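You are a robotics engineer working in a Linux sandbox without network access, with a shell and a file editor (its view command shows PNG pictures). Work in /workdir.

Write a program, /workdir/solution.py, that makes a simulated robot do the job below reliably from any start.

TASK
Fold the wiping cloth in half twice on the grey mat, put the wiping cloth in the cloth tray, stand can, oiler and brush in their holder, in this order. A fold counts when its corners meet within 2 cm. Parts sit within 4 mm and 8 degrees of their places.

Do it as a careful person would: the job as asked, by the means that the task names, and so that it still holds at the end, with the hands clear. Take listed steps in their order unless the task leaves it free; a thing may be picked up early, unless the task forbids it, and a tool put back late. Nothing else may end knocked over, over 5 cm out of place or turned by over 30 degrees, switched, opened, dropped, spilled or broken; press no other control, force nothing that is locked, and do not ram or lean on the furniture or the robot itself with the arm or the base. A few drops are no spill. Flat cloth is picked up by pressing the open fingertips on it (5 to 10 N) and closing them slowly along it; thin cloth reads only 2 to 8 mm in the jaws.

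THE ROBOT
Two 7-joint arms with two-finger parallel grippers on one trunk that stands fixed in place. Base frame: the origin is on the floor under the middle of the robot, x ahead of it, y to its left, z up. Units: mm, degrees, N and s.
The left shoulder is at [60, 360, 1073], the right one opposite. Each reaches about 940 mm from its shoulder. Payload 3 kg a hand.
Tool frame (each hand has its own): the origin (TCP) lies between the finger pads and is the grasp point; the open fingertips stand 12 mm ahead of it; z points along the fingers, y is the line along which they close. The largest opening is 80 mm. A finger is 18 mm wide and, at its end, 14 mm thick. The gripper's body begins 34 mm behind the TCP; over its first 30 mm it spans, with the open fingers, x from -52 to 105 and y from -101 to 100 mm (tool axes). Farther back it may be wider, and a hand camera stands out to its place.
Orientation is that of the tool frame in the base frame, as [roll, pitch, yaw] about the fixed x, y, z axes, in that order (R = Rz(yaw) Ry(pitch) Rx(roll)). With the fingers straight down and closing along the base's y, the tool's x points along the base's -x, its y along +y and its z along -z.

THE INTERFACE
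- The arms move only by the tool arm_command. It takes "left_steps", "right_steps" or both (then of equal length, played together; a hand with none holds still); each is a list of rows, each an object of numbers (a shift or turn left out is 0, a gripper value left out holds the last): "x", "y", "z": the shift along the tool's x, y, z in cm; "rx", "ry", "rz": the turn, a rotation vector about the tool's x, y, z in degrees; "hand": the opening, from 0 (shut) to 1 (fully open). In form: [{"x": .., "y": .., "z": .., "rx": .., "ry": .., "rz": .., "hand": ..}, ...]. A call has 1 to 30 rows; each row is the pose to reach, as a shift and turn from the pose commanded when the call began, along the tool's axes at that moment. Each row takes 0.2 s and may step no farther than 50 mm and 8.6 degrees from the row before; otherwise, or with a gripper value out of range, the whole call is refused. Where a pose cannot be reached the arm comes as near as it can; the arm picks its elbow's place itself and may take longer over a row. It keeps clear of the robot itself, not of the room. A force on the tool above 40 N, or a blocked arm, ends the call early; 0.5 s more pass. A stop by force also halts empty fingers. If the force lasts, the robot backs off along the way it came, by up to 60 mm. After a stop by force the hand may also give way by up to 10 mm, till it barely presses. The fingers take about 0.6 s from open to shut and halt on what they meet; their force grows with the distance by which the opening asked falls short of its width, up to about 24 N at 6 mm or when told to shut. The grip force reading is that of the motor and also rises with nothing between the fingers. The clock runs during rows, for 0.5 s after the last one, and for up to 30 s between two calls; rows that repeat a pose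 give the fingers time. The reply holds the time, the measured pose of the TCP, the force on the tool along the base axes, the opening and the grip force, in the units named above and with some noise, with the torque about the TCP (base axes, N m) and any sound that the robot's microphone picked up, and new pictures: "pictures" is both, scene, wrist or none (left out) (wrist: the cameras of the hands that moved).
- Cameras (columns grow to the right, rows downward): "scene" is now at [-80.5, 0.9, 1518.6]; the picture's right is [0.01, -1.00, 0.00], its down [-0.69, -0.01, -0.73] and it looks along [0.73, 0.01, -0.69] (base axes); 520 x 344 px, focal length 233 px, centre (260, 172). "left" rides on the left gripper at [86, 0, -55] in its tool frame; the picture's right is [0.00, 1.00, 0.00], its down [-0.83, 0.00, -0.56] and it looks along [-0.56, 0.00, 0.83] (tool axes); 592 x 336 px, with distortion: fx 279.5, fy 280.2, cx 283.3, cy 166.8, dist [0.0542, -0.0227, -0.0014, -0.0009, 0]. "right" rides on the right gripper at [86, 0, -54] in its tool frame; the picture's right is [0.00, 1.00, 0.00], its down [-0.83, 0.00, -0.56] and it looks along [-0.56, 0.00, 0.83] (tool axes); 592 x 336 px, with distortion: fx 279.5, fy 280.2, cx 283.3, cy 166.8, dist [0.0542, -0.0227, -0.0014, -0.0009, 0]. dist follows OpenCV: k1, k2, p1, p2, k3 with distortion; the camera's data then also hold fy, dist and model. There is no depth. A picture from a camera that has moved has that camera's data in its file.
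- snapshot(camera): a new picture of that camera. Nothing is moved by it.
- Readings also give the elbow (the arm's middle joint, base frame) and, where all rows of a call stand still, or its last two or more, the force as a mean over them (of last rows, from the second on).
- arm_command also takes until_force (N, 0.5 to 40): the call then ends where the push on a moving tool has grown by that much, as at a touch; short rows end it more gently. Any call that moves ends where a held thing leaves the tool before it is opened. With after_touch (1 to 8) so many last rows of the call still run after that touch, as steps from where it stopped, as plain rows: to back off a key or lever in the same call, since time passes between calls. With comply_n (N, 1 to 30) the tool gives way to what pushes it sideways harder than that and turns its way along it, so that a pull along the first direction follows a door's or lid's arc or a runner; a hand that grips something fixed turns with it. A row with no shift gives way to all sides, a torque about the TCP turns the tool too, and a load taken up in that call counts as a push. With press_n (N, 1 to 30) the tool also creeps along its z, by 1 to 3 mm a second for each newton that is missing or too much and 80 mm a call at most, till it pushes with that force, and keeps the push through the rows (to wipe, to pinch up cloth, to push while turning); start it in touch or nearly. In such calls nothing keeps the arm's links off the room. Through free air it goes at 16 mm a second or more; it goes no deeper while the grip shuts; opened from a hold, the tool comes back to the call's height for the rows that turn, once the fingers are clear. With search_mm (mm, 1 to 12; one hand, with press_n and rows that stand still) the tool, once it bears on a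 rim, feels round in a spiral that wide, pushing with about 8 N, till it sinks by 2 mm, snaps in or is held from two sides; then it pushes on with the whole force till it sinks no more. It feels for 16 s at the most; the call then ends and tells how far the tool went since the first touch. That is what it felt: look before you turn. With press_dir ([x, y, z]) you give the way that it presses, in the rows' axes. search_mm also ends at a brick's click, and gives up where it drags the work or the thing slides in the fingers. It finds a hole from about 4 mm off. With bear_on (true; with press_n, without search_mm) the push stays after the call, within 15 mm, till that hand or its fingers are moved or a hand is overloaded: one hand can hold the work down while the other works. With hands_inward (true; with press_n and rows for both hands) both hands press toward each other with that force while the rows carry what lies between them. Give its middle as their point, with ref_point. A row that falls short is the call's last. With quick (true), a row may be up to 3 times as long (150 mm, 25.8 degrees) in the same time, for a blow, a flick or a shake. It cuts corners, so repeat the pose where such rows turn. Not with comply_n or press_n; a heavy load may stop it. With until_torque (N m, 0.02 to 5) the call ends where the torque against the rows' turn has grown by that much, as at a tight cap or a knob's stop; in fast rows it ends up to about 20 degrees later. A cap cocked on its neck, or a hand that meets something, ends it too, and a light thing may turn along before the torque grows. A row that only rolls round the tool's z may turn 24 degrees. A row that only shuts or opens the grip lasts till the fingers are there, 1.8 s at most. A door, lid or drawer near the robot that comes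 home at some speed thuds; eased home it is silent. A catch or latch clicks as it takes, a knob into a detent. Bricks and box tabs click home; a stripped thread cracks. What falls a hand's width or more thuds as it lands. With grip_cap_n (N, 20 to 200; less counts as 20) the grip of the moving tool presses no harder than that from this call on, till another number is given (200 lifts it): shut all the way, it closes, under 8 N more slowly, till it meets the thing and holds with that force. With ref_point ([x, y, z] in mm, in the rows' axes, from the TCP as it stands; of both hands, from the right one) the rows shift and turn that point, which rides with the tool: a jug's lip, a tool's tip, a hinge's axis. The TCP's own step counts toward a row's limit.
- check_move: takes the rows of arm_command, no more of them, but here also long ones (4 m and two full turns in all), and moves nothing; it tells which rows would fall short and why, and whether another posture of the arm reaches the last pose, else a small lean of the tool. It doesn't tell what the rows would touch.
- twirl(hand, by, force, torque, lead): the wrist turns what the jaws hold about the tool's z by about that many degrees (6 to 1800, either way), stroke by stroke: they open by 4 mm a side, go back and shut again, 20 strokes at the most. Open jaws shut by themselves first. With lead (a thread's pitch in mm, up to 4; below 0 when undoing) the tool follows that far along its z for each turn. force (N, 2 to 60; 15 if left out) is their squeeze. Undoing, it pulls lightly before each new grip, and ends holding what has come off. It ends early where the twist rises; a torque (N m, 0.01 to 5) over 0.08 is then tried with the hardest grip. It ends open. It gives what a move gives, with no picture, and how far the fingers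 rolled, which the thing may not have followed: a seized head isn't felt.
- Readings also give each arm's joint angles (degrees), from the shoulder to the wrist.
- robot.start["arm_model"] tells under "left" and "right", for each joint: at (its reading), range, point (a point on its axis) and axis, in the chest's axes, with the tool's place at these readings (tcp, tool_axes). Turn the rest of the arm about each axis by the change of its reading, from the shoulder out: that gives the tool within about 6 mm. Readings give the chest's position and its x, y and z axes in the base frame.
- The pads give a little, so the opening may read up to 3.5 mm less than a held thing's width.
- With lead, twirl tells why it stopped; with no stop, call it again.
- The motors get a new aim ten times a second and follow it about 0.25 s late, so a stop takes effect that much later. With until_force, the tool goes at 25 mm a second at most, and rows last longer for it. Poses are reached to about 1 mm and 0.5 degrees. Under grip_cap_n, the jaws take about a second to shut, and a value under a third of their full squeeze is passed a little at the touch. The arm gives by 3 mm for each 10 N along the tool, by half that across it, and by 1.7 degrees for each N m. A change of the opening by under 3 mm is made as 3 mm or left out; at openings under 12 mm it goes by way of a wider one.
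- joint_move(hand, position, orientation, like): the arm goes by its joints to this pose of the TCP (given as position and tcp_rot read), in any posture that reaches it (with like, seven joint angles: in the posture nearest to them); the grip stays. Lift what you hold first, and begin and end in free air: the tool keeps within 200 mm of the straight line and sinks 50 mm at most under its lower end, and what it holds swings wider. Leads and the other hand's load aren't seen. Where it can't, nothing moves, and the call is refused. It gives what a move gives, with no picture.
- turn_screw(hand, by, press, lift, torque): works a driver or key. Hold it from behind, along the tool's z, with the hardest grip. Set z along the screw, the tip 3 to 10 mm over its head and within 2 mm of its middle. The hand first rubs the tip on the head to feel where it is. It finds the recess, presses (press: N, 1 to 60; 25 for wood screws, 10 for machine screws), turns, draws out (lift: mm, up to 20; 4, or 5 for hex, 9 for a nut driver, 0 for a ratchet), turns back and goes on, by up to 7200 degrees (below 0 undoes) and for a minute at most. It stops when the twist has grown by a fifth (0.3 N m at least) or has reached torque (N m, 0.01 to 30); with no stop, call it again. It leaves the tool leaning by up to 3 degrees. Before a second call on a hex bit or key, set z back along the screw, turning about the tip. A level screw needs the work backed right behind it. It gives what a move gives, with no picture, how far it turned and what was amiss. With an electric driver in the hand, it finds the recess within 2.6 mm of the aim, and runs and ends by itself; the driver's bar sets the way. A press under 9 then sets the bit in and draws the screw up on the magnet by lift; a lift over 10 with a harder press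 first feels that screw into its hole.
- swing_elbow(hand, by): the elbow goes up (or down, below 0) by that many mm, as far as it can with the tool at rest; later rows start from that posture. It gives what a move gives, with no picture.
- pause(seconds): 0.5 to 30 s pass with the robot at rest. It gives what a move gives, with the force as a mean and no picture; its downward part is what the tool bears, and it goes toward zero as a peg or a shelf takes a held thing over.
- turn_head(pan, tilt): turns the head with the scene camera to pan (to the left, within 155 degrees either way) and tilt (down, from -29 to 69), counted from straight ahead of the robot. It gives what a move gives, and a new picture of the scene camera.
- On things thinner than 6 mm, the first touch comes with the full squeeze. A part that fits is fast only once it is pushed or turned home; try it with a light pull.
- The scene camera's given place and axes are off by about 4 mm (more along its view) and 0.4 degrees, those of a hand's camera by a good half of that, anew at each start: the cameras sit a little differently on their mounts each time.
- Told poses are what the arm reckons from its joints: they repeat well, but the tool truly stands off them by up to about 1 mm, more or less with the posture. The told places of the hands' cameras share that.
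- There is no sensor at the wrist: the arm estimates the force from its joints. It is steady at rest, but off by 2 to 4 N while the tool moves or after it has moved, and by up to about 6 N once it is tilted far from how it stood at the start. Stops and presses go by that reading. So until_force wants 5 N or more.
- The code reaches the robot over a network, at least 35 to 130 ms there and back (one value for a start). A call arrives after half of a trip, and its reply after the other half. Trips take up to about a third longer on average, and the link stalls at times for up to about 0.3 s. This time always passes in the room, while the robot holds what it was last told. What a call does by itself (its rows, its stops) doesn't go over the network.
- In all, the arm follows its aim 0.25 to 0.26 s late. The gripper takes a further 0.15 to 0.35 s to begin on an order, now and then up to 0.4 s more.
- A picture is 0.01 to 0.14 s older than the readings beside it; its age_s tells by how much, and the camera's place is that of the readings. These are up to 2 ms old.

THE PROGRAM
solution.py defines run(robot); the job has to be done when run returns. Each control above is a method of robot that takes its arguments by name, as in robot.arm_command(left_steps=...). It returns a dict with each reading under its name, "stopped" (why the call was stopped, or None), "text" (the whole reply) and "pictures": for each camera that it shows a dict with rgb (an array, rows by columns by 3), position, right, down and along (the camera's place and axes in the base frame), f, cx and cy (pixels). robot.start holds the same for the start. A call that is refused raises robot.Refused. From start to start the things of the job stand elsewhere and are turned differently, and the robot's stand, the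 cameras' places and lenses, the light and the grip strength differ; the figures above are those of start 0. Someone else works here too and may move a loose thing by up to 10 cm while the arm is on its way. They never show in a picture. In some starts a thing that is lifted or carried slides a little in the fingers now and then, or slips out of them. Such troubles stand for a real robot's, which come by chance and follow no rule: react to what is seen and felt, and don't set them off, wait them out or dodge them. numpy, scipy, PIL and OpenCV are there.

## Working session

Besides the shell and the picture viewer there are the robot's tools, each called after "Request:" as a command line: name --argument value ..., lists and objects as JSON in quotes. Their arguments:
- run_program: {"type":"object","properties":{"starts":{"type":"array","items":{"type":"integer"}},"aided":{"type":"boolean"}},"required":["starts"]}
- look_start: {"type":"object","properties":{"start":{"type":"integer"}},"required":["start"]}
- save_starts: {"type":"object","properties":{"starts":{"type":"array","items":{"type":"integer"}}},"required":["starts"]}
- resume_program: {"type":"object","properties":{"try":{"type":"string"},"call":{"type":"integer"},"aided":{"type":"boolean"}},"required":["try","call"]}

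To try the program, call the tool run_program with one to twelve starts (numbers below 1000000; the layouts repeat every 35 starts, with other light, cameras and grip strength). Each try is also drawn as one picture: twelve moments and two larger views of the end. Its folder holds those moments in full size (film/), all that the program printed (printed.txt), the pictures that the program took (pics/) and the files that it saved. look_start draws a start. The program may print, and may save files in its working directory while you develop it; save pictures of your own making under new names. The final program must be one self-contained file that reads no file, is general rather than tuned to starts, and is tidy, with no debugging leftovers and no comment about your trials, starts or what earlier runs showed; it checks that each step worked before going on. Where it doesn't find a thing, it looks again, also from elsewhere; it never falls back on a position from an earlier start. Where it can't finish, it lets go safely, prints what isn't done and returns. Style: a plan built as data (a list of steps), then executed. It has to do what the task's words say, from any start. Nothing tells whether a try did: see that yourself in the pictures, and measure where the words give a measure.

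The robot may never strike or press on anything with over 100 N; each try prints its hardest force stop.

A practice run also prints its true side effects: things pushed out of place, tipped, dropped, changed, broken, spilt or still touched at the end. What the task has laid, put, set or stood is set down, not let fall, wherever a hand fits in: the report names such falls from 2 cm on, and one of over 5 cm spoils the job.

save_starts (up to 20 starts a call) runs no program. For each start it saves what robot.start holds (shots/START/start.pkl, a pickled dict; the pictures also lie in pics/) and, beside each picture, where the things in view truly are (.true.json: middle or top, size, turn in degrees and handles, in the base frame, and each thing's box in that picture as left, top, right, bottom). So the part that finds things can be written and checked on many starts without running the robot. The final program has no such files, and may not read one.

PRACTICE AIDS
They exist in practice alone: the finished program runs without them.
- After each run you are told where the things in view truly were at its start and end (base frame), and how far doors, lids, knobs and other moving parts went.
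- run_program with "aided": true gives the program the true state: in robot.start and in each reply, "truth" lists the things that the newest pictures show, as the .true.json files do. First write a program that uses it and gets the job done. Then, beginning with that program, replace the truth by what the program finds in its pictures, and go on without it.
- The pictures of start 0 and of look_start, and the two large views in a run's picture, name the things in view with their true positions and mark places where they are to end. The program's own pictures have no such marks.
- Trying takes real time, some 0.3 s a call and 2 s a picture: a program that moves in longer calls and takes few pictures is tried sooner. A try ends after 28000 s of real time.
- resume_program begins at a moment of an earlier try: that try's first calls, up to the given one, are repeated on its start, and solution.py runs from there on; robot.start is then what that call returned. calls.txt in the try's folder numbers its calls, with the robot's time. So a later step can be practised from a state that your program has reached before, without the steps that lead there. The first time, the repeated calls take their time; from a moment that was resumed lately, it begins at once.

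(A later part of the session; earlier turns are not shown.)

```bash
cd /workdir; cat src/g_stand.py; cat dev/dbg.py dev/e14.py dev/lib.py dev/top.py
```

```text
# ---------------------------------------------------------------- steps: the tools

def obstacles(job, tool):
    others = [t.surface(*place) for t, place in job.places.items() if t is not tool]
    return np.vstack([job.tray.block(job.z + TRAY_HEIGHT + 4), job.holder.block(job.z + HOLDER_HEIGHT), *others])


def upright(axis):
    return axis[2] > np.cos(np.radians(6))


def in_its_hole(job, tool):
    foot, axis = job.places[tool]
    return axis[2] > np.cos(np.radians(8)) and norm(foot - job.holes[tool] + HOLE_DEPTH * UP) < 8


def glance(job, tool, pan):
    """Where on the bench the head's camera sees most of the tool's colour."""
    job.park("right")
    view = job.scene(pan, 48)
    spots = at_height(floor_grid(job.holder.spot(120, 0), 330, 5).reshape(-1, 2), job.z + 35)
    return spots[np.nan_to_num(view.sample(cv2.blur(view.mask(tool.colour), (3, 3)), spots)).argmax()]


def find_tools(job, wanted):
    """Looks over the loose tools from three sides until each of the wanted ones is seen."""
    missing = list(wanted)
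    for attempt in range(6):
        known = attempt == 0 and all(t in job.places for t in missing)
        spots = [job.places[t][0] if known else glance(job, t, -20 + 15 * (attempt % 2)) for t in missing[:1]]
        spots += [job.places[t][0] for t in missing[1:] if t in job.places]
        target = at_height(np.mean(spots, axis=0), job.z + 45)
        views = [job.look("right", target, yaw + 25 * (attempt % 3), lean, 360)
                 for yaw, lean in ((70, 0), (0, 0), (-70, 10))]
        region = np.vstack([at_height(floor_grid(target, 260, 6).reshape(-1, 2), job.z + h) for h in range(8, 130, 7)])
        for tool in list(missing):
            place = search_tool(tool, views, region)
            if place is None:
                continue
            if upright(place[1]) and max(job.holder.margin(place[0]), job.tray.margin(place[0])) < 0:
                place = fit_tool(tool, views, at_height(place[0], job.z), UP, (20, 20, 0.1, 0.01), (4, 2))[:2]
                job.homes.append(place[0])
            job.places[tool] = place
            missing.remove(tool)
        if not missing:
            return
    if wanted[0] in missing:
        raise Failed(f"cannot find the {wanted[0].name}")


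def still_there(job, tool):
    """Checks the tool's place in a new picture from where the hand is, and refines it."""
    view = job.picture("right")
    foot, axis = job.places[tool]
    new_foot, new_axis, share = fit_tool(tool, [view], foot, axis, (5, 5, 0.05, 0.01), (6, 3, 1.5))
    if share < 0.45 or norm(new_foot - foot) > 5:
        return False
    job.places[tool] = new_foot, new_axis
    return True


def wide_opening(tool):
    return 2 * tool.radius(tool.grip - 3) + 20


def choose_grip(job, tool):
    """The reachable grip on a standing tool that leaves the most room round the hand."""
    point = job.places[tool][0] + tool.grip * UP
    points = obstacles(job, tool)
    grips = [pose(point, point[2], yaw, lean) for yaw in range(-90, 181, 15) for lean in (10, 20, 30)]
    grips = [p for p in grips if job.arms.reaches("right", p) and job.arms.reaches("right", raised(p, 140))]
    best = max(grips, default=None,
               key=lambda p: min(room(p, wide_opening(tool), points), 18) - abs(p[3] - 30) / 40 - abs(p[4] - 20) / 4)
    if best is None or room(best, wide_opening(tool), points) < 2:
        raise Failed(f"no room to grip the {tool.name}")
    return best


def close_on(job, tool, height):
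    arms = job.arms
    width = 2 * tool.radius(height - 3)
    arms.jaws(["right"], [*np.arange(arms.opening("right") - 4, width - 6, -4), 0, 0, 0])
    if abs(arms.opening("right") - width) > 6:
        arms.jaws(["right"], [wide_opening(tool)] * 3)
        return False
    arms.carrying = "right"
    return True


def release(job, tool):
    arms = job.arms
    arms.carrying = None
    held = arms.opening("right")
    arms.jaws(["right"], [held + 3.5, held + 3.5, held + 7, held + 11, held + 15, held + 15])
    arms.lift(["right"], tool.length - tool.grip + 40, step=12)


def pick_up(job, tool):
    """Grips the standing tool. False where it has moved meanwhile or the jaws miss it."""
    arms, grip = job.arms, choose_grip(job, tool)

    def over_it(height):
        return pose(job.places[tool][0], grip[2] + height, *grip[3:])

    job.travel({"right": over_it(tool.length - tool.grip + 25)}, wide_opening(tool), rest=2)
    if not still_there(job, tool) or arms.move({"right": over_it(3)}, step=10, until_force=8):
        return False
    arms.move({"right": over_it(0)}, rest=2)
    if not still_there(job, tool):
        return False
    arms.move({"right": over_it(0)})
    return close_on(job, tool, tool.grip)


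class Hold:
    """How a standing tool sits in the right hand."""

    def __init__(self, job, tool):
        self.job, self.tool = job, tool
        self.set(*job.places[tool])

    def set(self, foot, axis):
        hand = self.job.arms.where("right")
        self.foot, self.axis = (foot - hand[:3]) @ tool_axes(hand) * (1, 0, 1), axis @ tool_axes(hand)

    def check(self):
        """Takes in what a new picture shows of a slide or a turn in the fingers."""
        hand = self.job.arms.where("right")
        foot, axis = hand[:3] + tool_axes(hand) @ self.foot, tool_axes(hand) @ self.axis
        view = self.job.picture("right")
        fits = [fit_tool(self.tool, [view], foot - slide * axis, axis, (1, 1, 10, 3), (8, 4, 1.5)) for slide in (0, 10)]
        foot, axis, share = max(fits, key=lambda fit: fit[2])
        if share > 0.5:
            self.set(foot, axis)

    def pose(self, foot, yaw):
        """The hand's pose that has the tool upright with its foot at that point."""
        p = pose((0, 0), 0, yaw, np.degrees(np.arctan2(-self.axis[0], -self.axis[2])))
        return shifted(p, foot - tool_axes(p) @ self.foot)


def choose_route(job, hold, start, yaw):
    """A way for the tool's foot to the holder's free end: (point, yaw) pairs, low over the bare bench
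    where there is room, and the yaw at the hole."""
    tool, hole = hold.tool, job.holes[hold.tool]
    points = obstacles(job, tool)
    end_yaw = max(range(-60, 151, 15), key=lambda a: -abs(a - yaw) / 30 + min(
        room(hold.pose(hole - HOLE_DEPTH * UP, a), wide_opening(tool), points), 14))

    def merit(route):
        knots = [np.array([[*foot, a, 0, 0]]) for foot, a in [*route, (hole + 8 * UP, end_yaw)]]
        least, over_tray, length = 14, 0, 0
        for *foot, a, _, _ in (k[0] for k in in_steps(knots, 12, 12)):
            beside = points[points[:, 2] > foot[2] - 4]
            least = min(least, room(hold.pose(vec(*foot), a), wide_opening(tool) - 18, points),
                        norm(beside[:, :2] - foot[:2]).min(initial=99) - tool.radius(0))
            over_tray += job.tray.margin(vec(*foot)) > -tool.radius(0)
            length += 1
        return 10 * least - length - 2 * over_tray - (route[0][0][2] - job.z) / 8

    routes = []
    for height, side, (x, y) in itertools.product((10, 48, 140), (0, -30, 30), ((0, 0), (0, 45), (0, -45), (-45, 0))):
        z = max(job.z + height, start[2] + 10)
        gate = job.holder.spot(side, -job.holder.size[1] / 2 - tool.radius(0) - 22)
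        via = (start[:2] + gate) / 2 + (x, y)
        routes.append([(at_height(start, z), yaw), (at_height(via, z), yaw), (at_height(gate, z), (yaw + end_yaw) / 2),
                       (at_height(gate, max(z, hole[2] + 10)), end_yaw)])
    return max(routes, key=merit), end_yaw


def insert(job, hold, yaw):
    """Lowers the held tool into its hole until it stands on the bottom."""
    arms, hole = job.arms, job.holes[hold.tool]
    for _ in range(3):
        arms.move({"right": hold.pose(hole + 7 * UP, yaw)}, step=15, rest=2)
        hold.check()
        arms.move({"right": hold.pose(hole + 4 * UP, yaw)})
        bottom = hold.pose(hole - HOLE_DEPTH * UP, yaw)
        arms.move({"right": raised(bottom, -8)}, step=4, until_force=5)
        if arms.where("right")[2] > bottom[2] + 3:
            down = [float(c) for c in -UP @ tool_axes(bottom)]
            arms.jaws(["right"], [None] * 3, press_n=8, press_dir=down, search_mm=4)
        if arms.where("right")[2] < bottom[2] + 12:
            return
        arms.move({"right": pose(arms.where("right"), bottom[2] + HOLE_DEPTH + 7, *bottom[3:])}, step=10)
    raise Failed(f"the {hold.tool.name} does not go into its hole")


def carry_to_hole(job, tool):
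    arms, hold = job.arms, Hold(job, tool)
    route, yaw = choose_route(job, hold, job.places[tool][0], arms.where("right")[3])
    arms.move({"right": [hold.pose(*knot) for knot in route]}, step=15, turn=6, rest=2)
    hold.check()
    arms.move({"right": [hold.pose(*route[-1]), hold.pose(at_height(job.holes[tool], route[-1][0][2]), yaw)]}, step=15)
    insert(job, hold, yaw)
    release(job, tool)
    job.places[tool] = job.holes[tool] - HOLE_DEPTH * UP, UP


def choose_low_grip(job, tool):
    """A grip across a tool that has fallen over, and the lean at which the hand then holds it upright."""
    foot, axis = job.places[tool]
    tilt, opening = np.degrees(np.arccos(axis[2])), wide_opening(tool) - 6
    points, own, choices = obstacles(job, tool), tool.surface(foot, axis), []
    for half_turns, lean, back in itertools.product((-1, 0, 1, 2), range(-60, 61, 10), (0, 15, 30)):
        point = foot + (tool.grip - back) * axis
        p = pose(point, point[2], heading(axis) + 180 * half_turns, lean)
        p = raised(p, max(0, job.z + 2 - lowest(p, finger_boxes(opening))))
        standing = lean + (-tilt if half_turns % 2 else tilt)
        if (-82 <= standing <= 52 and lowest(p, HAND_BOXES) > job.z + 4 and room(p, None, own) > 2
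                and job.arms.reaches("right", p) and job.arms.reaches("right", raised(p, 150))):
            choices.append((min(room(p, opening, points), 8) - abs(standing) / 30 - back / 20, p, standing, back))
    if not choices:
        raise Failed(f"cannot get at the {tool.name} where it lies")
    return max(choices, key=lambda choice: choice[0])[1:]


def stand_up(job, tool):
    """Picks a fallen tool up and stands it on a free place where a tool stood before."""
    arms = job.arms
    grip, lean, back = choose_low_grip(job, tool)
    job.travel({"right": raised(grip, 45)}, wide_opening(tool) - 6)
    arms.move({"right": grip}, step=6, until_force=8)
    if not close_on(job, tool, tool.grip - back):
        return
    foot_in_hand = (job.places[tool][0] - arms.where("right")[:3]) @ tool_axes(grip)
    points, choices = obstacles(job, tool), []
    for home, yaw in itertools.product(job.homes, range(-90, 201, 15)):
        p = pose((0, 0), 0, yaw, lean)
        p = shifted(p, home - tool_axes(p) @ foot_in_hand)
        if arms.reaches("right", p) and arms.reaches("right", raised(p, 150)):
            free = min(room(p, wide_opening(tool), points), norm(points[:, :2] - home[:2]).min() - 25, 15)
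            choices.append((free - abs(yaw - grip[3]) / 40 - norm(home - grip[:3]) / 100, p))
    if not choices:
        raise Failed(f"no place to stand the {tool.name}")
    goal = max(choices, key=lambda choice: choice[0])[1]
    high = job.z + tool.grip + 150
    arms.move({"right": [raised(grip, 20), pose(grip, high - 50, *grip[3:]), pose(goal, high, *goal[3:]),
                         raised(goal, 12)]}, step=15, turn=5)
    arms.lift(["right"], -22, step=3, until_force=5)
    job.places[tool] = goal[:3] + tool_axes(goal) @ foot_in_hand, UP
    release(job, tool)


def stand_in_holder(job, tool):
    for _ in range(8):
        find_tools(job, TOOLS[TOOLS.index(tool):])
        if in_its_hole(job, tool):
            return
        try:
            if not upright(job.places[tool][1]):
                stand_up(job, tool)
            elif pick_up(job, tool):
                return carry_to_hole(job, tool)
        except Slipped:
            job.arms.carrying = None
            job.places[tool] = at_height(job.arms.where("right"), job.z), UP
    raise Failed(f"the {tool.name} keeps getting away")



import builtins, pickle, traceback
np.set_printoptions(precision=1, suppress=True, linewidth=200)
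_logf=open('log.txt','w')
def log(*a): builtins.print(*a,file=_logf,flush=True)
def say(*a): builtins.print(*a); log(*a)
class Spy:
    def __init__(s,r): s.r=r; s.start=r.start; s.Refused=r.Refused; s.n=0; s.log=[(0,dict(r.start))]; s.things={}; s.take(r.start)
    def take(s,r):
        for t in r.get('truth') or []:
            if 'centre' in t: s.things[t['name']]=t
    def __getattr__(s,name):
        def call(**kw):
            r=getattr(s.r,name)(**kw); s.n+=1; s.take(r)
            if r.get('pictures'): s.log.append((s.n,dict(r)))
            st=traceback.extract_stack()[:-1]; tag='>'.join(f.name for f in st[-4:] if f.name not in('command','move','run','<module>'))
            hs=[h for h in HANDS if h+'_steps' in kw]
            def ps(h):
                R=Rotation.from_euler('xyz',r[h+'_tcp_rot'],degrees=True).as_matrix(); return np.r_[r[h+'_position'],Rotation.from_matrix(R@FINGERS_DOWN).as_euler('ZYX',degrees=True)*[1,-1,1]]
            log(f"[{s.n}] {tag} t={r.get('t')}",kw.get('camera',''),*[f"| {h[0]} {ps(h)} F{r[h+'_ft_force']} o={r[h+'_opening']} g={r[h+'_grasp_force']}" for h in hs],r.get('stopped') or '')
            extra=[l for l in r['text'].split('\n') if not l.startswith(('left joints','right joints','stopped in','t:','left_','right_','chest','head','pictures'))]
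            if extra: log('     ',extra)
            return r
        return call
    def save(s): pickle.dump(s.log,open('log.pkl','wb'))
NAMES={'can':'cleaner can','oiler':'oiler','brush':'dusting brush'}
def true_place(robot,t):
    T=robot.things[NAMES[t.name]]; return vec(*T['centre'])-t.length/2*UP,T['tilt']
def spy_on(job):
    G=globals(); robot=job.robot
    def wrap(name,after):
        f=G[name]
        def g(*a,**k):
            r=f(*a,**k); after(r,*a); return r
        G[name]=g
    def err(t):
        f,a=job.places[t]; tf,tt=true_place(robot,t); return f"{t.name} at {tf} tilt {tt} err {f-tf} {np.degrees(np.arccos(min(1,a[2]))):.1f}"
    wrap('find_tools',lambda r,j,w:[log('FIND',err(t)) for t in w if t in job.places])
    wrap('still_there',lambda r,j,t:(log if r else say)('STILL',r,err(t)))
    wrap('choose_grip',lambda r,j,t:log('GRIP',r,room(r,wide_opening(t),obstacles(job,t))))
    wrap('choose_route',lambda r,*a:log('ROUTE',*[np.r_[p,y] for p,y in r[0]]))
    wrap('fit_outline',lambda r,*a:log('   fit',np.round(r[0],2).tolist(),round(r[1],2)) if len(r[0])>6 else log('   share',round(r[1],2)))
    c=Hold.check
    def check(s):
        f0=s.foot.copy(); c(s); h=job.arms.where('right'); tf,tt=true_place(robot,s.tool)
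        log('HOLD',s.tool.name,'change',s.foot-f0,'err',h[:3]+tool_axes(h)@s.foot-tf,'true tilt',tt,'est',round(np.degrees(np.arccos(min(1,(tool_axes(h)@s.axis)[2]))),1))
    Hold.check=check
def run(robot):
    robot=Spy(robot); job=Job(robot)
    if robot.things: spy_on(job)
    try: trial(job)
    except Exception as e: log(traceback.format_exc()); say('ERROR',repr(e)[:150])
    robot.save()
def trial(job):
    survey_bench(job); log(job.mat,job.tray,job.holder)
    measure_mat(job); job.park('left'); measure_holder(job); measure_tray(job); log(job.mat,job.tray,job.holder)
    for t in TOOLS: stand_in_holder(job,t)
import glob,pickle,json,time,os,sys
from PIL import Image
for f in sorted(glob.glob('/workdir/src/[a-g]_*.py')): exec(compile(open(f).read(),f,'exec'))
np.set_printoptions(precision=2,suppress=True,linewidth=200)
def load(path):
    d=json.load(open(path+'.json')); d['rgb']=np.array(Image.open(path+'.png').convert('RGB')); return d
from lib import *
from PIL import ImageDraw
def top(v,c=(760,120),half=280,step=1,z=740,grid=50):
    g=floor_grid(vec(*c),half,step)[::-1,::-1]; uv=v.project(at_height(g,z)).astype(np.float32)
    im=cv2.remap(v.rgb,uv[...,0],uv[...,1],cv2.INTER_CUBIC).clip(0,255).astype(np.uint8)
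    if grid:
        m=(np.abs((g+grid/2)%grid-grid/2)<step*.5); d=(np.add.outer(np.arange(len(g)),np.arange(len(g)))%4==0)
        im[m.any(-1)&d]=(255,0,0)
    return im
if __name__=='__main__':
    fs=[f'../runs/015_start2/pics/{n}.png' for n in ('007_left','023_left','032_left','051_left','071_right')]
    ims=[top(View(load('../runs/016_start4/pics/002_scene')))]+[top(View(load(f[:-4]))) for f in fs[:8]]
    Image.fromarray(np.vstack([np.hstack(ims[i:i+3]) for i in (0,3)])).save('../pics/m.png')
```

```bash
cd /workdir; for k in 15 16 3 20; do echo == $k; grep -v "^\[\|taken" runs/020_start$k/log.txt | cut -c1-200 | grep -v "^ *fit"; done
```

```text
== 15
Patch(centre=array([750., 204.]), angle=np.int64(0), size=(404.0, 430.0)) Patch(centre=array([ 805., -145.]), angle=np.int64(0), size=(220.0, 220.0)) Patch(centre=array([ 610., -140.]), angle=np.int64
Patch(centre=array([759.5, 200. ]), angle=np.float64(-0.07723163295682194), size=(np.float64(401.41528819074534), np.float64(427.44886804917576))) Patch(centre=array([ 820., -133.]), angle=np.int64(0)
   share 0.39
   share 0.69
   share 0.67
   share 0.85
   share 0.81
   share 0.95
   share 0.91
FIND can at [ 666.  -292.   739.5] tilt 0 err [-0.1 -0.  -0.6] 0.0
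FIND oiler at [ 717. -353.  740.] tilt 0 err [ 0.8 -0.4 -1.2] 0.0
FIND brush at [ 766. -354.  740.] tilt 0 err [ 1.5 -1.4 -1.2] 0.0
GRIP [ 665.9 -292.   848.9   30.    20.     0. ] 31.002022494601853
   share 0.76
STILL True can at [ 666.  -292.   739.5] tilt 0 err [-0.3  0.1 -0.6] 0.0
   share 0.62
STILL True can at [ 666.  -292.   739.5] tilt 0 err [-0.5 -0.3 -0.6] 0.0
ROUTE [ 665.5 -292.3  748.9   30. ] [ 653.6 -274.6  748.9   30. ] [ 641.7 -257.   748.9   30. ] [ 641.7 -257.   785.    30. ]
   share 0.92
   share 0.91
HOLD can change [3.3 0.  6.6] err [-2.2 -0.4  0.9] true tilt 1 est 0.8
   share 0.91
   share 0.91
HOLD can change [0.9 0.  3.3] err [-0.9 -0.9  0.9] true tilt 0 est 0.5
   share 0.43
   share 0.91
   share 0.88
   share 0.76
   share 0.74
FIND oiler at [ 717. -353.  740.] tilt 0 err [ 0.1  0.2 -1.2] 0.0
FIND brush at [ 766. -354.  740.] tilt 0 err [ 0.6 -0.8 -1.2] 0.0
GRIP [ 717.1 -352.8  821.8   30.    20.     0. ] 20.875442839182334
   share 0.87
STILL True oiler at [ 717. -353.  740.] tilt 0 err [-0.5  0.2 -1.2] 0.0
   share 0.89
STILL True oiler at [ 717. -353.  740.] tilt 0 err [-0.1  0.3 -1.2] 0.0
ROUTE [ 716.9 -352.7  748.8   30.2] [ 694.3 -301.9  748.8   30.2] [ 671.7 -251.1  748.8   45.1] [ 671.7 -251.1  785.    60. ]
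   share 0.77
   share 0.8
HOLD oiler change [-1.4  0.  11.5] err [-0.3 -0.   1.6] true tilt 2 est 3.3
   share 0.96
   share 0.93
   share 0.9
FIND oiler at [ 626. -286.  702.] tilt 90 err [33.9 38.8 52.5] 90.8
FIND brush at [ 766. -354.  740.] tilt 0 err [ 0.5 -0.9 -1.2] 0.0
      ['the right forearm leant on something, up to 46 N', 'hardest press of base, trunk or arm so far: 45 N', 'stops so far: 1']
      ['the right forearm leant on something, up to 7 N', 'hardest press of base, trunk or arm so far: 45 N', 'stops so far: 1']
      ['hardest press of base, trunk or arm so far: 45 N', 'stops so far: 1']
      ['hardest press of base, trunk or arm so far: 45 N', 'stops so far: 1']
      ['hardest press of base, trunk or arm so far: 45 N', 'stops so far: 1']
      ['hardest press of base, trunk or arm so far: 45 N', 'stops so far: 1']
   share 0.35
   share 0.95
   share 0.87
      ['hardest press of base, trunk or arm so far: 45 N', 'stops so far: 1']
      ['hardest press of base, trunk or arm so far: 45 N', 'stops so far: 1']
      ['hardest press of base, trunk or arm so far: 45 N', 'stops so far: 1']
      ['hardest press of base, trunk or arm so far: 45 N', 'stops so far: 1']
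      ['hardest press of base, trunk or arm so far: 45 N', 'stops so far: 1']
   share 0.7
   share 0.76
FIND oiler at [ 675. -290.  740.] tilt 0 err [ 0.  -0.8 -1.2] 0.0
FIND brush at [ 766. -354.  740.] tilt 0 err [ 0.6 -1.  -1.2] 0.0
GRIP [ 675.  -290.8  821.8   30.    20.     0. ] 29.37359229286413
      ['hardest press of base, trunk or arm so far: 45 N', 'stops so far: 1']
   share 0.85
STILL True oiler at [ 675. -290.  740.] tilt 0 err [-0.4 -0.5 -1.2] 0.0
      ['hardest press of base, trunk or arm so far: 45 N', 'stops so far: 1']
      ['hardest press of base, trunk or arm so far: 45 N', 'stops so far: 1']
   share 0.85
STILL True oiler at [ 675. -290.  740.] tilt 0 err [-0.2 -0.5 -1.2] 0.0
      ['hardest press of base, trunk or arm so far: 45 N', 'stops so far: 1']
      ['hardest press of base, trunk or arm so far: 45 N', 'stops so far: 1']
ROUTE [ 674.8 -290.5  748.8   30.3] [ 673.3 -270.8  748.8   30.3] [ 671.7 -251.1  748.8   45.2] [ 671.7 -251.1  785.    60. ]
      ['hardest press of base, trunk or arm so far: 45 N', 'stops so far: 1']
   share 0.76
   share 0.16
HOLD oiler change [-0.8  0.  -0.8] err [-0.2 -0.6 -0.2] true tilt 0 est 0.4
      ['hardest press of base, trunk or arm so far: 45 N', 'stops so far: 1']
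      ['hardest press of base, trunk or arm so far: 45 N', 'stops so far: 1']
   share 0.93
   share 0.93
HOLD oiler change [ 0.3  0.  -0.1] err [-0.8 -1.7 -0.1] true tilt 1 est 0.7
      ['hardest press of base, trunk or arm so far: 45 N', 'stops so far: 1']
      ['hardest press of base, trunk or arm so far: 45 N', 'stops so far: 1']
      ['the right tool went since the first touch: [-0.4, -1.3, 0.2]', 'hardest press of base, trunk or arm so far: 45 N', 'stops so far: 1']
      ['hardest press of base, trunk or arm so far: 45 N', 'stops so far: 1']
      ['hardest press of base, trunk or arm so far: 45 N', 'stops so far: 1']
      ['hardest press of base, trunk or arm so far: 45 N', 'stops so far: 1']
      ['hardest press of base, trunk or arm so far: 45 N', 'stops so far: 1']
      ['hardest press of base, trunk or arm so far: 45 N', 'stops so far: 1']
   share 0.91
   share 0.86
FIND brush at [ 766. -354.  740.] tilt 0 err [ 0.3 -0.9 -1.2] 0.0
GRIP [ 766.3 -354.9  827.8   30.    20.     0. ] 90.77902934163194
      ['hardest press of base, trunk or arm so far: 45 N', 'stops so far: 1']
   share 0.92
STILL True brush at [ 766. -354.  740.] tilt 0 err [ 0.3 -0.3 -1.2] 0.0
      ['hardest press of base, trunk or arm so far: 45 N', 'stops so far: 1']
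      ['hardest press of base, trunk or arm so far: 45 N', 'stops so far: 1']
   share 0.81
STILL True brush at [ 766. -354.  740.] tilt 0 err [ 0.2 -0.8 -1.2] 0.0
      ['hardest press of base, trunk or arm so far: 45 N', 'stops so far: 1']
      ['hardest press of base, trunk or arm so far: 45 N', 'stops so far: 1']
ROUTE [ 766.2 -354.8  748.8   29.8] [ 719.  -300.8  748.8   29.8] [ 671.7 -246.8  748.8   37.4] [ 671.7 -246.8  785.    45. ]
      ['hardest press of base, trunk or arm so far: 45 N', 'stops so far: 1']
   share 0.99
   share 0.99
HOLD brush change [ 0.3  0.  -1.4] err [-1.2 -0.6  0.5] true tilt 0 est 0.8
      ['hardest press of base, trunk or arm so far: 45 N', 'stops so far: 1']
      ['hardest press of base, trunk or arm so far: 45 N', 'stops so far: 1']
   share 0.97
   share 0.97
HOLD brush change [ 0.9  0.  -0.5] err [-0.3 -1.6 -0.4] true tilt 0 est 0.8
      ['hardest press of base, trunk or arm so far: 45 N', 'stops so far: 1']
      ['hardest press of base, trunk or arm so far: 45 N', 'stops so far: 1']
      ['the right tool went since the first touch: [-2.7, 2.7, -3.3]', 'hardest press of base, trunk or arm so far: 45 N', 'stops so far: 1']
      ['hardest press of base, trunk or arm so far: 45 N', 'stops so far: 1']
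      ['hardest press of base, trunk or arm so far: 45 N', 'stops so far: 1']
== 16
Patch(centre=array([762., 204.]), angle=np.int64(0), size=(404.0, 430.0)) Patch(centre=array([ 820., -145.]), angle=np.int64(0), size=(220.0, 220.0)) Patch(centre=array([ 615., -135.]), angle=np.int64
Patch(centre=array([760.4, 199.4]), angle=np.float64(-0.07305684903124221), size=(np.float64(403.6918187817647), np.float64(430.1925983375257))) Patch(centre=array([ 814., -130.]), angle=np.int64(0), 
   share 0.93
   share 0.95
   share 0.44
   share 0.99
   share 0.98
   share 0.72
   share 0.75
   share 0.74
   share 0.74
   share 0.34
FIND can at [ 598.  -321.   739.5] tilt 0 err [-0.5  0.4  0.3] 0.0
FIND brush at [ 830. -333.  740.] tilt 0 err [-0.9 -0.1 -0.2] 0.0
GRIP [ 597.5 -320.6  849.8   30.    20.     0. ] 94.9686098091163
   share 0.92
STILL True can at [ 598.  -321.   739.5] tilt 0 err [-0.1  0.9  0.3] 0.0
   share 0.94
STILL True can at [ 598.  -321.   739.5] tilt 0 err [-0.4  0.7  0.3] 0.0
ROUTE [ 597.6 -320.3  749.8   30.3] [ 604.8 -288.4  749.8   30.3] [ 612.  -256.5  749.8   30.2] [ 612.  -256.5  785.6   30. ]
   share 0.94
   share 0.93
HOLD can change [0.1 0.  0.5] err [ 0.8  1.  -0.4] true tilt 0 est 0.0
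   share 0.97
   share 0.96
HOLD can change [-0.3  0.   0.1] err [ 0.5  0.7 -0.7] true tilt 0 est 0.1
   share 0.76
   share 0.93
   share 0.94
   share 0.77
   share 0.74
   share 0.79
   share 0.77
FIND oiler at [ 674. -321.  740.] tilt 0 err [ 0.1  0.9 -0.2] 0.0
FIND brush at [ 830. -333.  740.] tilt 0 err [-1.1 -0.1 -0.2] 0.0
GRIP [ 674.1 -320.1  822.8   30.    20.     0. ] 70.85184329104534
   share 0.94
STILL True oiler at [ 674. -321.  740.] tilt 0 err [-0.3  0.7 -0.2] 0.0
   share 0.74
STILL True oiler at [ 674. -321.  740.] tilt 0 err [ 0.   0.6 -0.2] 0.0
ROUTE [ 674.  -320.4  749.8   30.4] [ 673.  -285.5  749.8   30.4] [ 672.  -250.5  749.8   45.2] [ 672.  -250.5  785.6   60. ]
   share 0.67
   share 0.22
HOLD oiler change [-1.9  0.   0.9] err [ 0.7  2.1 -0.3] true tilt 0 est 1.5
   share 0.87
   share 0.23
HOLD oiler change [-0.2  0.  -0. ] err [-0.   0.2 -0.1] true tilt 1 est 0.5
   share 0.92
   share 0.89
FIND brush at [ 830. -333.  740.] tilt 0 err [-0.9 -0.1 -0.1] 0.0
GRIP [ 829.1 -333.1  828.9   30.    20.     0. ] 75.68347456363477
   share 0.99
STILL True brush at [ 830. -333.  740.] tilt 0 err [-0.5  0.2 -0.1] 0.0
   share 0.85
STILL True brush at [ 830. -333.  740.] tilt 0 err [-0.8 -0.1 -0.2] 0.0
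ROUTE [ 829.2 -333.1  749.8   29.6] [ 705.6 -289.7  749.8   29.6] [ 672.  -246.2  749.8   37.3] [ 672.  -246.2  785.6   45. ]
   share 0.99
   share 0.99
HOLD brush change [-0.9  0.   0.6] err [ 0.5  0.1 -0. ] true tilt 1 est 0.6
   share 1.0
   share 1.0
HOLD brush change [ 0.7  0.  -0.4] err [ 0.   0.  -0.2] true tilt 1 est 0.5
== 3
Patch(centre=array([768., 216.]), angle=np.int64(0), size=(404.0, 430.0)) Patch(centre=array([ 820., -125.]), angle=np.int64(0), size=(220.0, 220.0)) Patch(centre=array([ 625., -120.]), angle=np.int64
Patch(centre=array([760.5, 199.8]), angle=np.float64(0.013127879396581502), size=(np.float64(407.1531070865256), np.float64(432.5805696820275))) Patch(centre=array([ 814., -134.]), angle=np.int64(0), 
   share 0.95
   share 0.93
   share 0.96
   share 0.96
   share 0.92
   share 0.91
FIND can at [ 596.  -336.   739.5] tilt 0 err [ 0.3 -0.4 -1.3] 0.0
FIND oiler at [ 828. -326.  740.] tilt 0 err [ 1.8 -0.3 -1.8] 0.0
FIND brush at [ 704. -327.  740.] tilt 0 err [ 1.1 -1.  -1.8] 0.0
GRIP [ 596.3 -336.4  848.2   30.    20.     0. ] 75.49943452894549
   share 0.68
STILL True can at [ 596.  -336.   739.5] tilt 0 err [ 0.4  0.1 -1.3] 0.0
   share 0.7
STILL True can at [ 596.  -336.   739.5] tilt 0 err [ 0.1  0.  -1.3] 0.0
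ROUTE [ 596.1 -336.   748.2   30. ] [ 619.3 -296.8  748.2   30. ] [ 642.6 -257.7  748.2   30. ] [ 642.6 -257.7  784.9   30. ]
   share 0.94
   share 0.94
HOLD can change [ 0.1  0.  -3. ] err [-1.6 -0.5  0.9] true tilt 1 est 0.8
   share 0.93
   share 0.68
HOLD can change [-0.3  0.   0.5] err [-1.   0.3  0.9] true tilt 0 est 0.1
   share 0.88
   share 0.82
   share 0.89
   share 0.88
FIND oiler at [ 828. -326.  740.] tilt 0 err [ 0.8 -1.1 -1.8] 0.0
FIND brush at [ 704. -327.  740.] tilt 0 err [-0.3 -1.5 -1.8] 0.0
GRIP [ 828.8 -327.1  821.2   30.    20.     0. ] 32.472637101445585
   share 0.93
STILL True oiler at [ 828. -326.  740.] tilt 0 err [ 0.8  0.1 -1.8] 0.0
   share 0.65
STILL True oiler at [ 828. -326.  740.] tilt 0 err [ 1.9  0.7 -1.8] 0.0
ROUTE [ 829.9 -325.3  786.1   30.3] [ 751.2 -288.4  786.1   30.3] [ 672.6 -251.6  786.1   45.2] [ 672.6 -251.6  786.1   60. ]
   share 0.83
   share 0.18
HOLD oiler change [-0.5 -0.  -1.4] err [-0.2 -0.5  0.1] true tilt 0 est 0.1
   share 0.96
   share 0.96
HOLD oiler change [ 0.3  0.  -0.1] err [-0.5 -0.4 -0.3] true tilt 0 est 0.5
   share 0.94
   share 0.93
FIND brush at [ 704. -327.  740.] tilt 0 err [ 0.3 -1.5 -1.8] 0.0
GRIP [ 704.3 -328.5  827.2   30.    20.     0. ] 68.73236864023465
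   share 0.82
STILL True brush at [ 704. -327.  740.] tilt 0 err [ 0.4 -0.8 -1.8] 0.0
   share 0.81
STILL True brush at [ 704. -327.  740.] tilt 0 err [ 0.6 -0.4 -1.8] 0.0
ROUTE [ 704.6 -327.4  748.2   30.3] [ 688.6 -287.3  748.2   30.3] [ 672.5 -247.3  748.2   37.6] [ 672.5 -247.3  784.9   45. ]
   share 1.0
   share 1.0
HOLD brush change [ 1.3 -0.  -3.7] err [-1.5 -0.8  1.5] true tilt 0 est 1.3
   share 1.0
   share 1.0
HOLD brush change [0.1 0.  1.4] err [ 0.4  0.1 -0.7] true tilt 2 est 0.6
      ['the right tool went since the first touch: [-0.1, 0.9, -2.1]']
== 20
Patch(centre=array([774., 216.]), angle=np.int64(0), size=(404.0, 430.0)) Patch(centre=array([ 830., -125.]), angle=np.int64(0), size=(220.0, 220.0)) Patch(centre=array([ 625., -125.]), angle=np.int64
Patch(centre=array([761.5, 200.3]), angle=np.float64(-0.04452062622439982), size=(np.float64(403.4229049453442), np.float64(429.41709355868284))) Patch(centre=array([ 821., -131.]), angle=np.int64(0),
   share 0.94
   share 0.93
   share 0.85
   share 0.85
   share 0.97
   share 0.91
FIND can at [ 659.  -352.   739.5] tilt 0 err [ 0.1 -0.1 -0.8] 0.0
FIND oiler at [ 675. -275.  740.] tilt 0 err [ 0.9 -0.2 -1.3] 0.0
FIND brush at [ 819. -292.  740.] tilt 0 err [ 1.8 -0.2 -1.3] 0.0
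GRIP [ 659.1 -352.1  848.7   30.    20.     0. ] 41.981713653644526
   share 0.81
STILL True can at [ 659.  -352.   739.5] tilt 0 err [ 1.2  0.2 -0.8] 0.0
   share 0.74
STILL True can at [ 659.  -352.   739.5] tilt 0 err [ 0.8 -0.2 -0.8] 0.0
ROUTE [ 659.8 -352.2  748.7   30.2] [ 636.1 -304.5  748.7   30.2] [ 612.4 -256.9  748.7   30.1] [ 612.4 -256.9  785.3   30. ]
   share 0.91
   share 0.91
HOLD can change [ 0.8  0.  -1.5] err [ 0.6 -1.5  0.2] true tilt 0 est 0.3
   share 0.97
   share 0.75
HOLD can change [-0.6 -0.  -0.3] err [1.3 0.2 0.6] true tilt 0 est 0.5
   share 0.81
   share 0.85
   share 0.94
   share 0.88
FIND oiler at [ 675. -275.  740.] tilt 0 err [ 0.3 -0.3 -1.3] 0.0
FIND brush at [ 819. -292.  740.] tilt 0 err [ 1.2  0.1 -1.3] 0.0
GRIP [ 675.3 -275.3  821.7   30.    20.     0. ] 46.817979554258706
   share 0.91
STILL True oiler at [ 675. -275.  740.] tilt 0 err [ 0.7 -0.3 -1.3] 0.0
   share 0.85
STILL True oiler at [ 675. -275.  740.] tilt 0 err [ 1.  -0.2 -1.3] 0.0
ROUTE [ 676.  -275.2  748.7   30.1] [ 659.2 -263.1  748.7   30.1] [ 642.4 -251.   748.7   45. ] [ 642.4 -251.   785.3   60. ]
   share 0.85
   share 0.19
HOLD oiler change [ 0.4 -0.  -1.2] err [ 0.2 -0.5 -0.2] true tilt 0 est 0.4
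   share 0.91
   share 0.23
HOLD oiler change [0.  0.  0.1] err [ 0.5 -0.3 -0.9] true tilt 0 est 0.1
   share 0.94
   share 0.83
FIND brush at [ 819. -292.  740.] tilt 0 err [ 0.8  0.1 -1.3] 0.0
GRIP [ 819.8 -291.9  827.7   30.    20.     0. ] 47.68607951354572
   share 0.99
STILL True brush at [ 819. -292.  740.] tilt 0 err [ 1.7  0.4 -1.3] 0.0
   share 0.79
STILL True brush at [ 819. -292.  740.] tilt 0 err [ 1.4  0.  -1.3] 0.0
ROUTE [ 820.4 -292.   748.7   30.4] [ 701.4 -269.4  748.7   30.4] [ 672.4 -246.8  748.7   37.7] [ 672.4 -246.8  785.3   45. ]
   share 0.71
   share 0.79
HOLD brush change [-0.6 -0.  11.8] err [ 3.   5.2 -2.4] true tilt 5 est 3.7
   share 0.49
   share 0.54
HOLD brush change [-0.2  0.   0.2] err [ 1.5  3.  -2.6] true tilt 3 est 4.0
      ['the right tool went since the first touch: [-2.3, -3.3, -2.5]']
   share 0.29
   share 0.29
HOLD brush change [0. 0. 0.] err [ 2.2  3.5 -5.4] true tilt 1 est 3.4
      ['the right tool went since the first touch: [3.7, 0.8, -31.8]']
```

```bash
cd /workdir; cat dev/k0.py dev/k2.py dev/e11.py
```

```text
import time, pickle, json, builtins
import numpy as np, cv2
from scipy.spatial.transform import Rotation as Rot
np.set_printoptions(precision=1, suppress=True, linewidth=200)
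_logf=open('log.txt','w')
def print(*a,**k): builtins.print(*a,**k,file=_logf,flush=True)
def say(*a): builtins.print(*a); print(*a)
DOWN = np.diag([-1., 1., -1.])
BOTH=('left','right')
def V(*a): return np.array(a, float)
def unit(v): return v/np.linalg.norm(v)
def angle(v): return np.degrees(np.arctan2(v[1],v[0]))
def P(xy,z,yaw=0,fwd=0,left=0): return V(xy[0],xy[1],z,yaw,fwd,left)
def rotation(p): return Rot.from_euler('zyx',[p[3],-p[4],p[5]],degrees=True).as_matrix()@DOWN
class Bot:
    def __init__(s, robot):
        s.r = robot; s.last = dict(robot.start); s.n = 0; s.t0 = time.time(); s.log = []; s.yaw={'left':0,'right':0}; s.things={}
        s.truth(robot.start)
    def pose(s, h):
        R=Rot.from_euler('xyz', s.last[h+'_tcp_rot'], degrees=True).as_matrix()
        yaw,f,l=Rot.from_matrix(R@DOWN).as_euler('zyx',degrees=True)
        yaw+=360*round((s.yaw[h]-yaw)/360)
        return V(*s.last[h+'_position'],yaw,-f,l)
    def note(s, tag, r, hands=BOTH):
        s.last = {**s.last, **r}; s.n += 1
        print(f"[{s.n}] {tag} t={r.get('t')} stop={r.get('stopped')}", *[f"| {h[0]} {s.pose(h)} F{r[h+'_ft_force']} o={r[h+'_opening']} g={r[h+'_grasp_force']}" for h in hands if h+'_position' in r])
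        extra = [l for l in r['text'].split('\n') if not l.startswith(('left joints', 'right joints', 'stopped in', 't:', 'left_', 'right_', 'chest', 'head', 'pictures'))]
        if extra:
            print('     ', extra)
            if 'reach' in str(extra): say('SHORT',s.n,tag)
        if r.get('stopped') and tag!='touch' and 'left the tool' not in r['stopped']: say('STOP',s.n,tag,r['stopped'].split(': ')[-1][:24])
        if r.get('pictures'): s.truth(r)
        return r
    def truth(s, r):
        s.log.append(dict(r))
        for t in r.get('truth') or []:
            s.things[t['name']]=t
            if t['name'] == 'wiping cloth':
                s.cloth = t
                print('      cloth', [[int(x) for x in c] for c in t['own_corners']],t['centre'],t['lies_open'],t['top_z'])
    def snap(s, cam):
        r = s.r.snapshot(camera=cam); s.n += 1
        print(f'[{s.n}] snap {cam}'); s.truth(r)
        return r['pictures'][cam]
    def rows(s, h, poses):
        p0 = s.pose(h); R0=rotation(p0); out = []
        for p, g in poses:
            d = R0.T @ (p[:3] - p0[:3]) / 10; w = Rot.from_matrix(R0.T @ rotation(p)).as_rotvec(degrees=True)
            row = dict(zip(('x', 'y', 'z', 'rx', 'ry', 'rz'), map(float, [*d, *w])))
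            if g is not None: row['hand'] = float(np.clip(g/80, 0, 1))
            out.append(row)
        return out
    def go(s, tag='', step=40, turn=7.5, hold=0, n=1, g=None, pictures=None, **kw):
        tr = {h: np.atleast_2d(kw.pop(h)) for h in BOTH if h in kw}
        cur = {h: s.pose(h) for h in tr}; out = {h: [] for h in tr}
        for i in range(len(next(iter(tr.values())))):
            m=n
            for h in tr:
                d=tr[h][i]-cur[h]; m=max(m,int(np.ceil(np.linalg.norm(d[:3])/step)),int(np.ceil(np.abs(d[3:]).sum()/turn)))
            for h in tr:
                out[h]+=[(cur[h]+(tr[h][i]-cur[h])*j/m, g[h] if isinstance(g,dict) else g) for j in range(1,m+1)]; cur[h]=tr[h][i]
        for h in tr: out[h] += [out[h][-1]]*hold
        n = len(next(iter(out.values()))); i=0
        while i<n:
            k = -(-(n-i) // 30); size = -(-(n-i) // k)
            a = {h+'_steps': s.rows(h, v[i:i+size]) for h, v in out.items()}
            if pictures and i+size >= n: a['pictures'] = pictures
            r = s.r.arm_command(**a, **kw); left=r['stopped'] and 'left the tool' in r['stopped']
            i+=int(r['stopped'].split('row ')[1].split()[0].strip(':')) if left else size
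            for h,v in out.items(): s.yaw[h]=v[i-1][0][3]
            s.note(tag, r, tuple(tr))
            if r['stopped'] and not left: break
        return r
    def raw(s, tag='', **kw):
        return s.note(tag, s.r.arm_command(**kw), tuple(h for h in BOTH if h+'_steps' in kw))
    def save(s): pickle.dump(s.log, open('log.pkl', 'wb'))
def corners(b): return np.array(b.cloth['own_corners'],float)[:,:2]
def spread(b):
    c=corners(b); return round(max(np.linalg.norm(p-q) for p in c for q in c))
def cloth(b,tag=''): say(tag,' '.join(f'{int(c[0])},{int(c[1])}' for c in b.cloth['own_corners']),b.cloth['lies_open'],int(b.cloth['top_z']))
def rel(b,hands,x=0,y=0,z=0): return {h:b.pose(h)+V(x,y,z,0,0,0) for h in hands}
def press(b,hands,f=7):
    for h in hands: b.raw('touch',until_force=5,**{h+'_steps':[{'z':0.4*i} for i in range(1,8)]})
    return b.raw('press',press_n=f,**{h+'_steps':[{}]*4 for h in hands})
def shut(b,hands,g0,f=7,n=12,pictures=None):
    rows=[{'hand': float(g)} for g in np.linspace(g0/80,0,n)]+[{'hand':0}]*3
    r=b.raw('pinch',press_n=f,pictures=pictures or 'none',**{h+'_steps':rows for h in hands})
    return [r[h+'_opening'] for h in hands]
def opens(b,hands,g,pictures=None):
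    return b.raw('open',pictures=pictures or 'none',**{h+'_steps':[{'hand':g/80}]*3 for h in hands})
def slide(b,p0,a0,path,g=80,f=5,h='left',z=764):
    b.go('above',g=g,hold=1,**{h:[P(p0,z+40,a0),P(p0,z,a0)]})
    press(b,[h],f); z=b.pose(h)[2]
    b.go('slide',step=10,turn=5,press_n=f,**{h:[P(p,z,a) for p,a in path]})
    b.go('up',**rel(b,[h],z=45))
def spine(b,pl,pr,ang,g,f,lean,yc,x0,x1,n=12,tilt=0,pics=None,drop=138,fwd=20):
    u=unit(pl-pr); off=12*np.sin(np.radians(lean)); pl=pl+off*u; pr=pr-off*u
    b.go('above',g=g,hold=1,left=[P(pl+u*d,z,ang-90,0,-lean) for d,z in((30,850),(0,790),(0,763))],right=[P(pr-u*d,z,ang+90,0,lean) for d,z in((30,850),(0,790),(0,763))])
    press(b,BOTH,f); o=shut(b,BOTH,g,f,n=n)
    W=np.linalg.norm((b.pose('left')-b.pose('right'))[:2])-1; H=741+drop
    def both(*pts): return dict(left=[P((x,yc+W/2),z,-90,t,-lean) for x,z,t in pts],right=[P((x,yc-W/2),z,90,t,lean) for x,z,t in pts])
    b.go('lift',step=15,**rel(b,BOTH,z=70))
    xm=b.pose('left')[0]
    r=b.go('lift',step=15,hold=3,pictures=pics,**both((xm+15,H+15,8),(x0,H+15,fwd))); say('open',o,r['left_opening'],r['right_opening'])
    b.go('lay',step=12,pictures=pics,**both((x0-45,H-15,fwd),(x1+40,778,tilt),(x1,765,tilt)))
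    opens(b,BOTH,30)
    b.go('up',step=15,**rel(b,BOTH,x=-8,z=60))
def first(b,x0=770,tilt=10):
    A,B,C,D=corners(b); u=unit(A-B); v=V(u[1],-u[0])
    slide(b,(A+B)/2+50*v,angle(v),[((615,160),0)])
    b.go('view',left=P((600,170),950),g=60,pictures='wrist')
    A,B,C,D=corners(b); u=unit(A+D-B-C); v=V(u[1],-u[0]); ang=angle(v)
    spine(b,(A+D)/2-14*u,(B+C)/2+14*u,ang,40,7,0,160,x0,600,tilt=tilt,drop=150)
    b.go('view',left=P((600,170),950),right=P((560,-120),950,90),g=60,pictures='wrist'); cloth(b,'fold1')
    A,B,C,D=corners(b); u=unit(A+D-B-C); v=V(u[1],-u[0]); ang=angle(v)
    slide(b,(A+B+C+D)/4-v*74,ang,[((700,160),15),((711,150),75),((711,130),90)])
    b.go('view',left=P((711,240),900,-90),g=60,pictures='wrist')
def second(b,g=70,f=10,lean=6,iso=18,iss=18,n=24,bias=0,tilt=10,x0=790):
    A,B,C,D=corners(b); v=-unit(A+D-B-C); u=V(-v[1],v[0]); ang=angle(v)
    p=(A+B+C+D)/4+v*bias
    spine(b,p-iso*u,p-(146-iss)*u,ang,g,f,lean,130,x0,600,n=n,tilt=tilt,pics='wrist',drop=173-g/2)
    b.go('view',left=P((580,160),900),right=P((560,-120),950,90),g=80,pictures='wrist'); cloth(b,f'fold2 [{spread(b)}]')
def gather(b,hands,g0,g1,f):
    n=max(1,int((g0-g1)/3.3))
    return b.raw('pinch',press_n=f,**{h+'_steps':[{'hand':float(g)/80} for g in np.linspace(g0,g1,n+1)[1:]] for h in hands})
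def final(b,hands,g0,g1,up=0,pictures='none'):
    if up: b.raw('ease',**{h+'_steps':[{'z':-up/10}] for h in hands})
    for _ in range(5):
        g0=max(b.last[h+'_opening'] for h in hands); n=max(1,int((g0-g1)/4))
        r=b.raw('shut',pictures=pictures,**{h+'_steps':[{'hand':float(g)/80} for g in [*np.linspace(g0,g1,n+1)[1:],g1]] for h in hands})
        if not r['stopped']: break
    return ' '.join(f"{r[h+'_opening']}/{r[h+'_grasp_force']:.0f}" for h in hands)
def spine(b,pl,pr,ang,g,gm,up,g1,f,lean,yc,x1,pull=0,pics=None):
    u=unit(pl-pr); off=12*np.sin(np.radians(lean)); pl=pl+off*u; pr=pr-off*u
    b.go('above',g=g,hold=1,left=[P(pl+u*d,z,ang-90,0,-lean) for d,z in((30,850),(0,790),(0,764))],right=[P(pr-u*d,z,ang+90,0,lean) for d,z in((30,850),(0,790),(0,764))])
    c0=corners(b)
    press(b,BOTH,f); gather(b,BOTH,g,gm,f); o=final(b,BOTH,gm,g1,up,pics or 'none'); d=np.abs(corners(b)-c0)[:,0].astype(int)
    W=np.linalg.norm((b.pose('left')-b.pose('right'))[:2])+pull
    def both(*pts): return dict(left=[P((x,yc+W/2),z,-90,0,-lean) for x,z in pts],right=[P((x,yc-W/2),z,90,0,lean) for x,z in pts])
    b.go('lift',step=15,**rel(b,BOTH,z=70))
    xm=b.pose('left')[0]
    r=b.go('lift',step=20,hold=2,pictures=pics,**both((xm,925),(515,925),(515,815)))
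    if pics: say(o,'>',r['left_opening'],r['right_opening'],'gath',*d,'hang',*[int(815-c[2]) for c in b.cloth['own_corners']])
    b.go('lay',step=12,**both((580,790),(x1-50,774),(x1,765+max(0,up-3))))
    opens(b,BOTH,30)
    b.go('up',step=15,**rel(b,BOTH,x=5,z=60))
def first(b,sg=1):
    A,B,C,D=corners(b); u=unit(A-B); v=V(u[1],-u[0])
    slide(b,(A+B)/2+50*v,angle(v),[((615,160),0)])
    b.go('view',left=P((600,170),950),g=60,pictures='wrist')
    A,B,C,D=corners(b); u=unit(A+D-B-C); v=V(u[1],-u[0]); ang=angle(v)
    spine(b,(A+D)/2-14*u,(B+C)/2+14*u,ang,40,11,0,2.5,7,0,160,725,1)
    b.go('view',left=P((600,170),950),right=P((560,-120),950,90),g=60,pictures='wrist')
    A,B,C,D=corners(b); u=unit(A+D-B-C); v=V(u[1],-u[0]); ang=angle(v); c=(A+B+C+D)/4+v*74
    slide(b,c,ang,[((700,160),15*sg),((711,150),75*sg),((711,120),90*sg)])
    if sg>0: b.go('view',left=P((711,200),900,0),g=60)
    b.go('view',left=P((711,230),900,-90),g=60,pictures='wrist')
def second(b,g,gm,up,g1=3,f=10,sg=1,lean=9,iso=18,iss=18,bias=0):
    A,B,C,D=corners(b); v=unit(A+D-B-C)*-sg; u=V(-v[1],v[0]); ang=angle(v); p=(A+B+C+D)/4+v*bias
    po=p+u*sg*iso; ps=p+u*sg*(147-iss); pl,pr=(po,ps) if sg<0 else (ps,po)
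    spine(b,pl,pr,ang,g,gm,up,g1,f,lean,100,712,0,'wrist')
    b.go('view',left=P((580,140),900),right=P((560,-120),950,90),g=80,pictures='wrist'); cloth(b,f'fold2 [{spread(b)}]')
def carry(b,T,g=50,out=12,g1=3,tilt=15,sg=1):
    R=['right']; c=corners(b).mean(0)+V(73,73*sg)
    if T=='side':
        slide(b,c,0,[((700,100),-30),((735,85),-90)],g=60,z=768); c=V(735,85)
        b.go('away',left=P((560,380),950),g=80)
        p=c-V(0,73-g/2+out)
        b.go('above',right=[P(p,850),P(p,768)],g=g,hold=1); press(b,R,6); gather(b,R,g,14,6); o=final(b,R,14,g1,0,'wrist'); s0=spread(b); zc=805
        b.go('drag',right=[P(p+V(5,-5),790),P(p+V(25,-25),zc),P((792,-60),zc),P((812,-115),792,0,3,-5),P((815,-175),772,0,4,-tilt)],step=10,pictures='wrist'); say('grab',o,s0,spread(b))
        opens(b,R,25); b.go('up',step=10,right=[b.pose('right')+V(0,-5,10,0,0,0),P((815,-160),850,0,4,-tilt)])
    else:
        b.go('away',left=P((560,380),950),g=80)
        p=c+V(73-g/2+out,0)
        b.go('above',right=[P(p,850,90),P(p,768,90)],g=g,hold=1); press(b,R,6); gather(b,R,g,14,6); o=final(b,R,14,g1,0,'wrist'); s0=spread(b)
        b.go('lift',right=[P(p+V(-10,0),810,90),P(p+V(-60,0),880,90),P(p+V(-80,-30),950,90),P((565,-128),950,90),P((565,-128),875,90)],step=20,hold=2,pictures='wrist')
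        b.go('drag',right=[P((660,-128),835,90),P((770,-128),805,90,3),P((862,-128),773,90,tilt)],step=10,pictures='wrist'); say('grab',o,s0,spread(b))
        opens(b,R,25); b.go('up',step=10,right=[b.pose('right')+V(5,0,12,0,3,0),P((850,-128),850,90,tilt)])
    b.go('view',right=P((720,-135),920,0),g=80,pictures='wrist'); cloth(b,f'tray [{spread(b)}]')
def run(robot):
    b = Bot(robot); k=start_id(robot)
    v={0:((70,12,0),('side',50,12)),
       1:((70,28,7),('near',50,12)),
       2:((80,28,7),('side',44,10)),
       3:((80,34,9),('near',44,10)),
       4:((70,22,6),('side',40,8,0)),
       5:((60,22,6),('near',40,8,0)),
       6:((60,12,0),('side',60,15)),
       7:((80,24,11),('near',60,15)),
       8:((74,28,5),('side',50,16,0)),
       9:((64,28,7),('near',50,16,0))}[k]
    say(v)
    first(b); second(b,*v[0])
    if spread(b)<40 and b.cloth['top_z']>740: carry(b,*v[1])
    b.save()
```

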